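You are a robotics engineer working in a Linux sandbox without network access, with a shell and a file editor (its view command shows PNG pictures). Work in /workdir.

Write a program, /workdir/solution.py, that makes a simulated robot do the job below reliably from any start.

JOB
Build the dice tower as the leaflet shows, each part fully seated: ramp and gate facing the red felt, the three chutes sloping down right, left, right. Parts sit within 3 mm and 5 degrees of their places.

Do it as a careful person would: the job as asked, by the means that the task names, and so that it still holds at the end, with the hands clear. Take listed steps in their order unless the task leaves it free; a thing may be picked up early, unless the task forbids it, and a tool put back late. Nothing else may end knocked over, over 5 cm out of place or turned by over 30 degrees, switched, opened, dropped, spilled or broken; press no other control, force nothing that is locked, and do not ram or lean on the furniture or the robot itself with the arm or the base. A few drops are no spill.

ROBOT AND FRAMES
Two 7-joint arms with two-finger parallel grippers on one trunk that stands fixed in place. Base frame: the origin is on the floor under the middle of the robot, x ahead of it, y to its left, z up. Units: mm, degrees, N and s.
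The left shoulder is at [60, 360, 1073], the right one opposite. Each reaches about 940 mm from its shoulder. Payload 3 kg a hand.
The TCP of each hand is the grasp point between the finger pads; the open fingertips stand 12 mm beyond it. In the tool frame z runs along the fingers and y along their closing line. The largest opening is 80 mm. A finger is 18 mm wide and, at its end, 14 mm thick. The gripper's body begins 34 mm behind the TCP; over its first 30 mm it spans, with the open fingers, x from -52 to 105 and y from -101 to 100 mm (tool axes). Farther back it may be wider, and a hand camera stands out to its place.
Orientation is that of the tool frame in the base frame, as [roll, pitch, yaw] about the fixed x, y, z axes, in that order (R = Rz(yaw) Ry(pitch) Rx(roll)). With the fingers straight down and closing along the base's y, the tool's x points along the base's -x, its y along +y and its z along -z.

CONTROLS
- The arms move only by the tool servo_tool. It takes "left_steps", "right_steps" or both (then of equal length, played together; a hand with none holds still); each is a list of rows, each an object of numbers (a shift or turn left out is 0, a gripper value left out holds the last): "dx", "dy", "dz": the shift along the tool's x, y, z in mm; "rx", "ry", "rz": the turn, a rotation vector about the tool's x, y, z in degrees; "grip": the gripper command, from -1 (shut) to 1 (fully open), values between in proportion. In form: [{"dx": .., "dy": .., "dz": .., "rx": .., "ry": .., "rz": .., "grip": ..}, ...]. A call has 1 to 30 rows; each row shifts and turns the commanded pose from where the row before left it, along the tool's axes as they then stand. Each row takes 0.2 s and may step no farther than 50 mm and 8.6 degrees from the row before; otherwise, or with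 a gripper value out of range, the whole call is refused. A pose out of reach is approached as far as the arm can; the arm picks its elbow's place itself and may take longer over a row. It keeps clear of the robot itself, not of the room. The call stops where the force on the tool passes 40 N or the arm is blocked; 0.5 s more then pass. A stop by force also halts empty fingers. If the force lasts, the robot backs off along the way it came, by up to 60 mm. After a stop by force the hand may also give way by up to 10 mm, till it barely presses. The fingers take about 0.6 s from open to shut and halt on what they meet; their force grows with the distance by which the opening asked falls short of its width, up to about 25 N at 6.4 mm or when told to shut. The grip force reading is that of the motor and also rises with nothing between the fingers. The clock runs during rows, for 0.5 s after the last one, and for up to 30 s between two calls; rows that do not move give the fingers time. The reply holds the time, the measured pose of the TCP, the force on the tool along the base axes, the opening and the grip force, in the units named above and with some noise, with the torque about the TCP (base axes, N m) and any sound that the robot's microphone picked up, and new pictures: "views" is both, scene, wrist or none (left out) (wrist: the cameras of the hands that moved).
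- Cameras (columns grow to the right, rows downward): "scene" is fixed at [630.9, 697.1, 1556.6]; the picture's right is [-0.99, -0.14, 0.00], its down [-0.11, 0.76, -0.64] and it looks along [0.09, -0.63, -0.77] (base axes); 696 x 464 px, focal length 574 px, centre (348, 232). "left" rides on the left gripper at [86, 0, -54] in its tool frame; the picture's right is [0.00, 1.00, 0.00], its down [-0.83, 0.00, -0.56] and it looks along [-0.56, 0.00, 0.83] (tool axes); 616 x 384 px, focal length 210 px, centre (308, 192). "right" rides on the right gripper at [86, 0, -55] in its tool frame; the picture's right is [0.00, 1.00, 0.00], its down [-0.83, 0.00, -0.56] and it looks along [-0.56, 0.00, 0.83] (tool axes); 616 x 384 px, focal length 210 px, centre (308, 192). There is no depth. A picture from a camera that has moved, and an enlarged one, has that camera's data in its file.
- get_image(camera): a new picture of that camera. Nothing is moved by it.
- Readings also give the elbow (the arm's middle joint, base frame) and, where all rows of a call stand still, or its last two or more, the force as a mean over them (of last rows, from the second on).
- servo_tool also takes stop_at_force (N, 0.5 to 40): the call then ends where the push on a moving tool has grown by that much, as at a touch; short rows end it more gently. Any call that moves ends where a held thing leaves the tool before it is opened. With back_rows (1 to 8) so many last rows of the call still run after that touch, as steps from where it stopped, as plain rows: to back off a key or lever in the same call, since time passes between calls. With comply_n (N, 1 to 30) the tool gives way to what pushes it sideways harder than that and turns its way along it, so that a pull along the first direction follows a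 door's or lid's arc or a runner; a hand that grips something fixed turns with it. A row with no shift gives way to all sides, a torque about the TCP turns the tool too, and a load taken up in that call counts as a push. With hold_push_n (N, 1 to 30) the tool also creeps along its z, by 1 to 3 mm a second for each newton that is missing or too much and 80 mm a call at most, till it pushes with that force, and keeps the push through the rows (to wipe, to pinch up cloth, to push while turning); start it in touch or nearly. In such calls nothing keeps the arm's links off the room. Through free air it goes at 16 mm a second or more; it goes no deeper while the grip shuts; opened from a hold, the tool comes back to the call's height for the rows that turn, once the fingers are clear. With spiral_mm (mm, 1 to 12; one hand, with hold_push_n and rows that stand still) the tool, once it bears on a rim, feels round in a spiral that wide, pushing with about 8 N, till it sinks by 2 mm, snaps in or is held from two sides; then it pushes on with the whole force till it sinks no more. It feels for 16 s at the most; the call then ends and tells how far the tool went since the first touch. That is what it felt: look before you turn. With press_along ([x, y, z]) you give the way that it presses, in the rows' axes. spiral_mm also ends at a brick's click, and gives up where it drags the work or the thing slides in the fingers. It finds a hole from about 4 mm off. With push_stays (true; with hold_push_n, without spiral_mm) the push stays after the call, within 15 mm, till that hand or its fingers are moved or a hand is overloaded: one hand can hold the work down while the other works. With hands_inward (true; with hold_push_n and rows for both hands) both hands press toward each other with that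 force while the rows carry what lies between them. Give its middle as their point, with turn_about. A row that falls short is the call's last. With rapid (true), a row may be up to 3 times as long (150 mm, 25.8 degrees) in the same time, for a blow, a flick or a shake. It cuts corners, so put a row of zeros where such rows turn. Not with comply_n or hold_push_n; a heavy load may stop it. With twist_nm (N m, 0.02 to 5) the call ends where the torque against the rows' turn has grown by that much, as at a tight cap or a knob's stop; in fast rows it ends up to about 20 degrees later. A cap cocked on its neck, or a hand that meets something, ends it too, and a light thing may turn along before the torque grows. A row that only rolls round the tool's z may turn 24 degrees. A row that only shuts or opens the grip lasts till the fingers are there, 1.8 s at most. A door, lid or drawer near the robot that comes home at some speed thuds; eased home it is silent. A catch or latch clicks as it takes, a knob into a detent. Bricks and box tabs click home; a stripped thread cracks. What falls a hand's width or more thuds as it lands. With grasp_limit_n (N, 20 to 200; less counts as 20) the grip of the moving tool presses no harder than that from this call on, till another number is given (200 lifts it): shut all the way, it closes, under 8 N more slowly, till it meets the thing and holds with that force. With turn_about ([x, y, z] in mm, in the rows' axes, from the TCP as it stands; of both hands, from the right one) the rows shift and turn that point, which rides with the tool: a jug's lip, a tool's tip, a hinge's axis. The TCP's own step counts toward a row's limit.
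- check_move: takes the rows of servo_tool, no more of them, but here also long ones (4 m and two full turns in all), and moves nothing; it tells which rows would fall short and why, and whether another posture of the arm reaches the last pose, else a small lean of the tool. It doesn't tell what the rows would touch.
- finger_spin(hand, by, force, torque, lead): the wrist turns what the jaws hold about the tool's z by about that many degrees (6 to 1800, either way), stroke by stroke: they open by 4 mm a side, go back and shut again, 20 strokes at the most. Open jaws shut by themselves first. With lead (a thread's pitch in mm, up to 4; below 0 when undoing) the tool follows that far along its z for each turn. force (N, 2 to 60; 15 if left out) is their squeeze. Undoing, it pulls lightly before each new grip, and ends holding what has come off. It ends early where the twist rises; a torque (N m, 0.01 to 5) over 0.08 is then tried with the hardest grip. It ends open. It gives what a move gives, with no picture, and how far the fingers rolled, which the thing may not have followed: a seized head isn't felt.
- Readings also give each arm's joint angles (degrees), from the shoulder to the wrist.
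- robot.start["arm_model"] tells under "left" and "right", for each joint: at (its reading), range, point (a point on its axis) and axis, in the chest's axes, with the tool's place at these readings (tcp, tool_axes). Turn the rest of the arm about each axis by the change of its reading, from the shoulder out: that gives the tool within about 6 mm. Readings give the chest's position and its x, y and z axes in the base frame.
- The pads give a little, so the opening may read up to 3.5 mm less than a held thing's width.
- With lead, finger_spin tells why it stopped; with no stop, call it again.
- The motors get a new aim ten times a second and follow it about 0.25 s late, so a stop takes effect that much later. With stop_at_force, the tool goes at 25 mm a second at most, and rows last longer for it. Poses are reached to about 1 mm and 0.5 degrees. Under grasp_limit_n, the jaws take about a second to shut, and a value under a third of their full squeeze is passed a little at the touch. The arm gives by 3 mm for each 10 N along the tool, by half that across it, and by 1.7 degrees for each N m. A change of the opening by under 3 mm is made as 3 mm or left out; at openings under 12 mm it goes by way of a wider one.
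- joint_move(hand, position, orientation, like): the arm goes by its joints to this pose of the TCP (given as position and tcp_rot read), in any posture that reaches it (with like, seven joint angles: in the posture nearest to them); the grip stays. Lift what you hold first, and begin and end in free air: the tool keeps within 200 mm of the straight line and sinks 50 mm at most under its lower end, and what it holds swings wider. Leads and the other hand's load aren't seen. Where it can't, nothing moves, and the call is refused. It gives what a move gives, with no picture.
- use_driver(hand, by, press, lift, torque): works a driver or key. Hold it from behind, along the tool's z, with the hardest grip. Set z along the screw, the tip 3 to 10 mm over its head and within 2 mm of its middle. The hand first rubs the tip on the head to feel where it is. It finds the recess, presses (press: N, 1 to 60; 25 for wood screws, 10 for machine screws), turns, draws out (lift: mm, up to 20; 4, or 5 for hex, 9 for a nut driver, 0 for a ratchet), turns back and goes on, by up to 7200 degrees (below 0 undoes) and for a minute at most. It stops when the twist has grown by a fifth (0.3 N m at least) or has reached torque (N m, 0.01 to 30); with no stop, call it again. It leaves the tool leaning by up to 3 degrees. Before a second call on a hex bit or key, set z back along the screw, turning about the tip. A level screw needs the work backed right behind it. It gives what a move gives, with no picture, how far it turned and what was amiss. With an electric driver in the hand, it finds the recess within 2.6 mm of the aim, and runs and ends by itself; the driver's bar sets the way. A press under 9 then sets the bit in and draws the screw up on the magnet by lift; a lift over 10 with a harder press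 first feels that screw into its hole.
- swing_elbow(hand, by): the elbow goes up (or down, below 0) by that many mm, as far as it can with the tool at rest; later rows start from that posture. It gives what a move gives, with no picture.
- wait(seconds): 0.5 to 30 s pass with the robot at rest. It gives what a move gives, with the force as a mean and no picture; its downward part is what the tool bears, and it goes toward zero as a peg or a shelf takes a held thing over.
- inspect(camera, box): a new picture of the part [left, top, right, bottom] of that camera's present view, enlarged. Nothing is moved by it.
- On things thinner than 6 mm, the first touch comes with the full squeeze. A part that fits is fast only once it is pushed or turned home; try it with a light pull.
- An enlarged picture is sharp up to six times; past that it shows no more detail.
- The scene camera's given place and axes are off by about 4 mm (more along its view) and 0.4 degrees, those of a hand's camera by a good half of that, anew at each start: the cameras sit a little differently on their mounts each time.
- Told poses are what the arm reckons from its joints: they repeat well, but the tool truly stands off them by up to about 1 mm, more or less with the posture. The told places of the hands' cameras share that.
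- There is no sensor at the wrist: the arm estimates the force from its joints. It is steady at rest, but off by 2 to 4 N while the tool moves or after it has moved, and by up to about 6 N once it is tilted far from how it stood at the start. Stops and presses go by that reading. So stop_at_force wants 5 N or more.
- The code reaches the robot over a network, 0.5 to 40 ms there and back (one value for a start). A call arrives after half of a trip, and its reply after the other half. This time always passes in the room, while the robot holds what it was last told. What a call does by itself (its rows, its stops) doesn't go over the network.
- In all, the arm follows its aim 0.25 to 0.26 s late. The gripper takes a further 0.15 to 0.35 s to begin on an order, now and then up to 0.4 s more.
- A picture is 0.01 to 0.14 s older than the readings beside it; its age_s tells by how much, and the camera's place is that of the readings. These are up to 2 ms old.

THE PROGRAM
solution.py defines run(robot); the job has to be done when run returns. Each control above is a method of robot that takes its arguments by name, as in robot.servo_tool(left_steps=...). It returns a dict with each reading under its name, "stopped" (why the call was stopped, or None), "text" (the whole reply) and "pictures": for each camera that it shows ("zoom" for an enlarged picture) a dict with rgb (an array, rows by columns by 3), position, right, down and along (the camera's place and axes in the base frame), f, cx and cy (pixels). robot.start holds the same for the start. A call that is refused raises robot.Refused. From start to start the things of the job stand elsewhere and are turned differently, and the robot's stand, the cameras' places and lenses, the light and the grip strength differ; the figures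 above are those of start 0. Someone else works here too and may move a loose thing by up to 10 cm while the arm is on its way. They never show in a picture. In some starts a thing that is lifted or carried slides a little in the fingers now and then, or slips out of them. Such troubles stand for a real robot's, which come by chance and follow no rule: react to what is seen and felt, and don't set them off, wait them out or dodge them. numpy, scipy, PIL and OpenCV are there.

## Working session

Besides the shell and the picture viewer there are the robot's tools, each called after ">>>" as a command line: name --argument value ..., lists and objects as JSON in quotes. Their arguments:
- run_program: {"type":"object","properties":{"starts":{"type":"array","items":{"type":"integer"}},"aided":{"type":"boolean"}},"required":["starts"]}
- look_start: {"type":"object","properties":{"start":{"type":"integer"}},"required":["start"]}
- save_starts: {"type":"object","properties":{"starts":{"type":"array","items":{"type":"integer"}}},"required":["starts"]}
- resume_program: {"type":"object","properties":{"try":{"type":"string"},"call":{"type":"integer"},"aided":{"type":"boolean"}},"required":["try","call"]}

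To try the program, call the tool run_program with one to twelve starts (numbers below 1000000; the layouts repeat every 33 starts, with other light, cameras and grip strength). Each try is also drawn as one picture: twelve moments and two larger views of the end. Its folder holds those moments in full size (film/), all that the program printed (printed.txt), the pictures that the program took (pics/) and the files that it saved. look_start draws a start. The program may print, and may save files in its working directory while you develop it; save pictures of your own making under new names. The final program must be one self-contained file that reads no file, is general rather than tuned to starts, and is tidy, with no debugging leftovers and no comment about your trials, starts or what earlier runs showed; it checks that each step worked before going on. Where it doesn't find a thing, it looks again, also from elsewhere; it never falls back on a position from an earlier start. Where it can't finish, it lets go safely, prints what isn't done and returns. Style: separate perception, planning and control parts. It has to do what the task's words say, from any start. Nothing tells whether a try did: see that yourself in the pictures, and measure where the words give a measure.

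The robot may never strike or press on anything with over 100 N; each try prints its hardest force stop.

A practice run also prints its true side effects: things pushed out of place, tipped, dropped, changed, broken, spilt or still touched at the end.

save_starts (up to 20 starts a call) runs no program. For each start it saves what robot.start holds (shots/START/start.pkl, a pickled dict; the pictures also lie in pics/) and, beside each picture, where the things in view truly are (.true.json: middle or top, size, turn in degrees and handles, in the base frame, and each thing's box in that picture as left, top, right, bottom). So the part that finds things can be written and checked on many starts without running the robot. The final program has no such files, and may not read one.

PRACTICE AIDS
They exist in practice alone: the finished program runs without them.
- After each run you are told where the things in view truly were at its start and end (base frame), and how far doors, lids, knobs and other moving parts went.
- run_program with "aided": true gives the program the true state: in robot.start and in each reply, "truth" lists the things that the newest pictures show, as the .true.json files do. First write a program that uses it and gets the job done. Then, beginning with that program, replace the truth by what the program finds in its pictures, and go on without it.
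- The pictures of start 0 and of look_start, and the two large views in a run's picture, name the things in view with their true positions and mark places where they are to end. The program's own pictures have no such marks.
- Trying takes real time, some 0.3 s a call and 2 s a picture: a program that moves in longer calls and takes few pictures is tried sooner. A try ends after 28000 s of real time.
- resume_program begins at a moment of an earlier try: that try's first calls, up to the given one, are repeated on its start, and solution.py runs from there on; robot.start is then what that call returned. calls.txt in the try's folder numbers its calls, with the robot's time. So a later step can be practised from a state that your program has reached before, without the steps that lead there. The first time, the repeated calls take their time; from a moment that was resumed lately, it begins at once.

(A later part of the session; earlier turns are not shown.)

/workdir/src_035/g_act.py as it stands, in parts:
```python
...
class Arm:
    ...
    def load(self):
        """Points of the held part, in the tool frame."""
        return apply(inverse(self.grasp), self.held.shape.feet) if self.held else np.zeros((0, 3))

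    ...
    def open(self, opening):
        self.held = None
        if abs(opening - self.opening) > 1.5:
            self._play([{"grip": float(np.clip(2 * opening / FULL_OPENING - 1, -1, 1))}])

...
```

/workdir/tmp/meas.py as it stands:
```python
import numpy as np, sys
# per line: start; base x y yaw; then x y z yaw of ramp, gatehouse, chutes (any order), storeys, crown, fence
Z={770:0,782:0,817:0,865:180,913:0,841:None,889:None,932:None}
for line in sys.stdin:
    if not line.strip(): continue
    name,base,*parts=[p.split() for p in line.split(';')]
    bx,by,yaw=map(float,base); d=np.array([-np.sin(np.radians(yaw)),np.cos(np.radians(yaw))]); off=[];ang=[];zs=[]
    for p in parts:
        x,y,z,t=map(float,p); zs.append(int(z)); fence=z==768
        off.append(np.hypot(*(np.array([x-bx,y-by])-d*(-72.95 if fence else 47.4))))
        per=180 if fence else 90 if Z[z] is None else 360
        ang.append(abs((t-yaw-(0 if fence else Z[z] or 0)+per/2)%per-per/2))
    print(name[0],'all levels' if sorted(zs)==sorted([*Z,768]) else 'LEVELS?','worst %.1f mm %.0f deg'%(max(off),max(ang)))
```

```bash
cd /workdir/tmp; python meas.py <<'E'
179;713 80 -90;760 80 770 -90;760 80 782 -90;760 80 913 -90;761 80 889 0;760 81 865 90;760 81 841 90;760 80 817 -90;760 80 932 0;640 80 768 -90
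180;715 56 -85;762 60 770 -85;762 60 782 -85;762 60 817 -85;762 60 841 4;762 60 913 -86;762 60 889 -86;762 60 865 94;762 60 932 4;642 50 768 -85
181;723 85 -92;770 84 770 -92;770 83 782 -92;769 83 865 88;769 83 841 -2;770 83 913 -92;769 83 889 -92;770 83 817 -92;770 83 932 -92;650 87 768 88
182;718 62 -91;765 61 770 -91;766 61 782 -90;765 61 865 90;766 61 841 0;765 61 913 -90;765 61 889 -90;766 61 817 -90;765 61 932 0;646 63 768 -91
183;713 80 -90;760 80 770 -90;760 80 782 -90;761 80 865 90;761 80 841 0;761 80 913 -90;761 80 889 90;760 80 817 -90;761 80 932 180;640 80 768 -90
184;732 71 -89;779 72 770 -89;779 72 782 -89;779 72 817 -89;778 72 841 -89;778 71 913 -89;778 71 889 1;778 72 865 91;778 71 932 -89;659 69 768 92
185;723 71 -90;771 71 770 -90;770 71 782 -90;770 71 913 -90;770 71 889 -90;770 70 865 90;770 70 841 90;770 71 817 -90;770 71 932 -90;650 71 768 90
186;722 79 -85;769 82 770 -86;769 83 782 -85;769 81 913 -86;769 82 841 -85;769 82 865 95;769 82 889 4;769 83 817 -85;769 81 932 -176;650 73 768 -85
187;713 80 -90;761 80 770 -90;761 80 782 -90;761 80 817 -90;760 80 889 -90;761 80 913 -90;761 80 841 90;760 80 865 90;761 80 932 -90;641 80 768 -90
189;738 82 -91;786 81 770 -91;786 81 782 -91;786 81 817 -91;785 81 841 -91;785 81 913 -91;785 81 889 179;785 81 865 89;785 82 932 -91;666 83 768 89
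196;608 59 96;561 53 770 96;561 53 782 96;561 53 913 97;561 53 841 6;561 53 865 -83;561 53 889 -173;561 53 817 96;561 53 932 -83;680 67 768 96
199;829 159 -92;877 157 770 -92;877 157 782 -92;877 158 865 88;877 158 889 88;877 158 913 -92;877 158 841 -92;877 158 817 -92;877 158 932 -2;757 162 768 88
E
python - <<'E'
import pickle
st,calls,snaps=pickle.load(open('/workdir/runs/034_start157/calls.pkl','rb'))
t=[r['truth'] for n,k,r in calls if r.get('truth')][-1]
print(str(t)[:700])
E
```

```text
179 all levels worst 1.1 mm 0 deg
180 all levels worst 0.5 mm 1 deg
181 all levels worst 1.4 mm 0 deg
182 all levels worst 1.0 mm 1 deg
183 all levels worst 0.6 mm 0 deg
184 all levels worst 1.6 mm 1 deg
185 all levels worst 1.1 mm 0 deg
186 all levels worst 2.1 mm 1 deg
187 all levels worst 1.0 mm 0 deg
189 all levels worst 1.0 mm 0 deg
196 all levels worst 1.1 mm 1 deg
199 all levels worst 1.0 mm 0 deg
[{'name': 'dice tower base', 'centre': [763.0, 80.0, 760.0], 'size': [74.0, 165.0, 22.0], 'yaw': -90.0, 'tilt': 0, 'foot_top_z': [749.0, 771.0]}, {'name': 'dice ramp', 'centre': [810.0, 80.0, 770.0], 'size': [45.0, 45.0, 32.0], 'yaw': -90.0, 'tilt': 0, 'foot_top_z': [754.0, 786.0]}, {'name': 'gatehouse', 'centre': [810.0, 80.0, 782.0], 'size': [56.0, 56.0, 57.0], 'yaw': -90.0, 'tilt': 0, 'foot_top_z': [754.0, 811.0]}, {'name': 'dice chute', 'centre': [810.0, 80.0, 865.0], 'size': [56.0, 56.0, 24.0], 'yaw': 90.0, 'tilt': 0, 'foot_top_z': [853.0, 877.0]}, {'name': 'tower storey', 'centre': [810.0, 80.0, 841.0], 'size': [56.0, 56.0, 36.0], 'yaw': -90.0, 'tilt': 0, 'foot_top_z': [823.0, 859.0]},
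```

View /workdir/runs/036_start186/film.png

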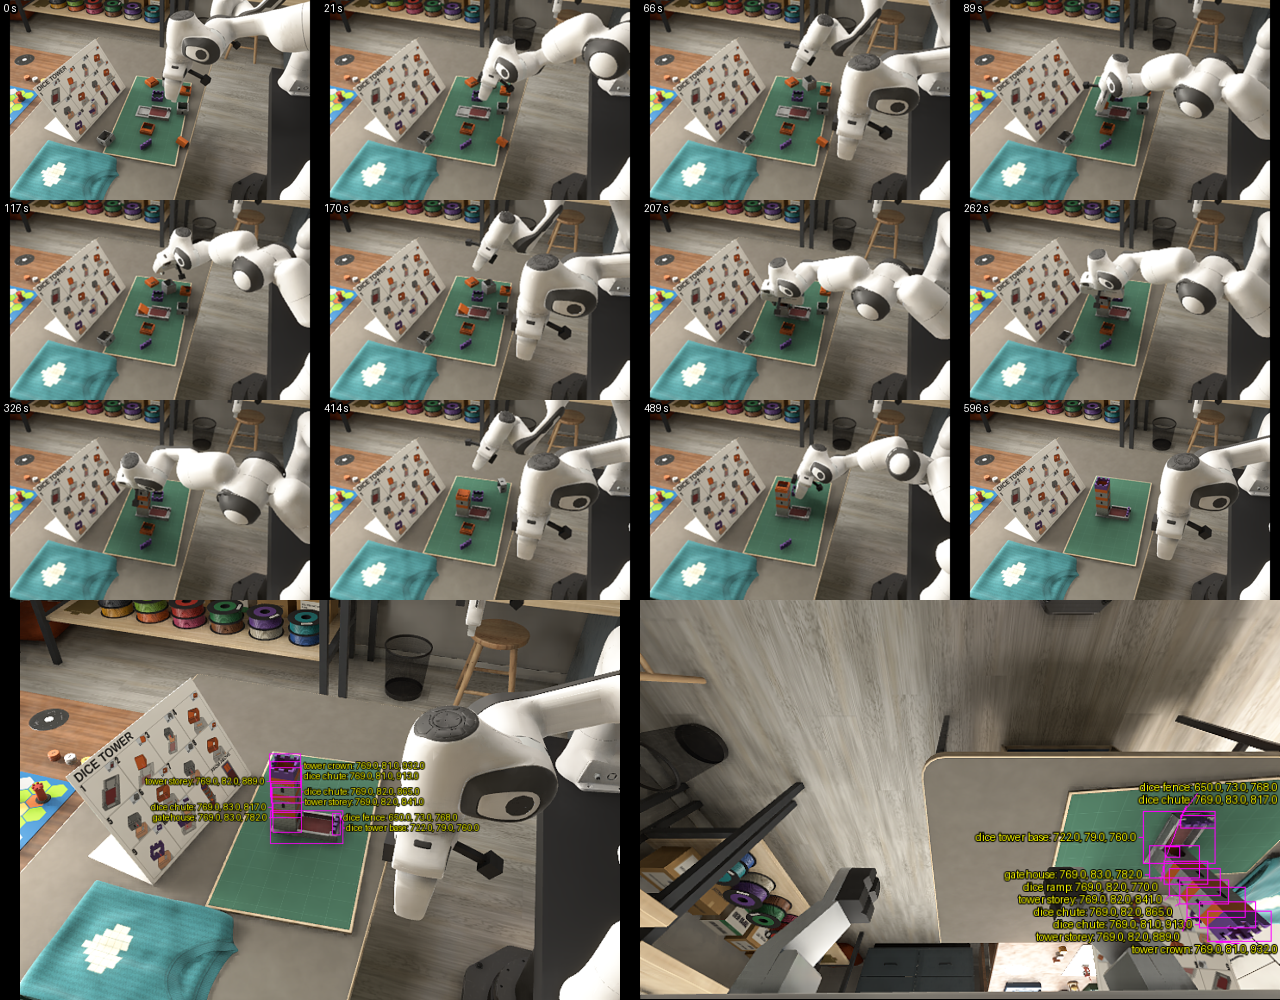

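```bash
cd /workdir; cmp solution.py runs/036_start199/solution.py && cmp solution.py runs/035_start190/solution.py && echo "same as tested"; awk 'length>120' solution.py | wc -l; grep -n -i -E "DEV|truth|pickle|\bLOG\b|trial|start [0-9]|earlier run|TODO" solution.py | head; python - <<'E'
import ast,re,collections
s=open('solution.py').read(); t=ast.parse(s); c=collections.Counter(re.findall(r'[A-Za-z_]\w*',s))
names=[n.name for n in ast.walk(t) if isinstance(n,(ast.FunctionDef,ast.ClassDef))]+[n.id for n in ast.walk(t) if isinstance(n,ast.Name) and isinstance(n.ctx,ast.Store)]
print('unused:',sorted({n for n in names if c[n]==1}))
print([ast.unparse(n) for n in ast.walk(t) if isinstance(n,(ast.Import,ast.ImportFrom))])
E
grep -n "print(" solution.py; cat runs/03[56]_*/printed.txt | sort | uniq -c
```

```text
same as tested
0
564:        """log(red / green) and log(blue / green) of each pixel."""
565:        logs = np.log(cv2.GaussianBlur(np.float32(self.rgb), (0, 0), 0.8) + 12)
unused: ['run']
['import itertools', 'import cv2', 'import numpy as np', 'from scipy import ndimage', 'from scipy.linalg import block_diag', 'from scipy.spatial import ConvexHull', 'from scipy.spatial.transform import Rotation, Slerp']
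1709:                print("Looking again:", trouble)
1800:                print("While setting down:", trouble)
1807:                print("The %s arm is not parked: %s" % (arm.hand, trouble))
2026:        print("Not done:", ", ".join(step.label for step in LEAFLET_STEPS[len(job.world.built):]) or "the last check")
      6 Looking again: a part slipped out of the fingers
      1 Looking again: the chute has been moved
      1 Looking again: the fence is not where it should be
      1 Looking again: the fingers didn't get hold of the gatehouse
      1 Looking again: the gatehouse has been moved
      1 Looking again: the second storey or the place for it doesn't show as expected
```

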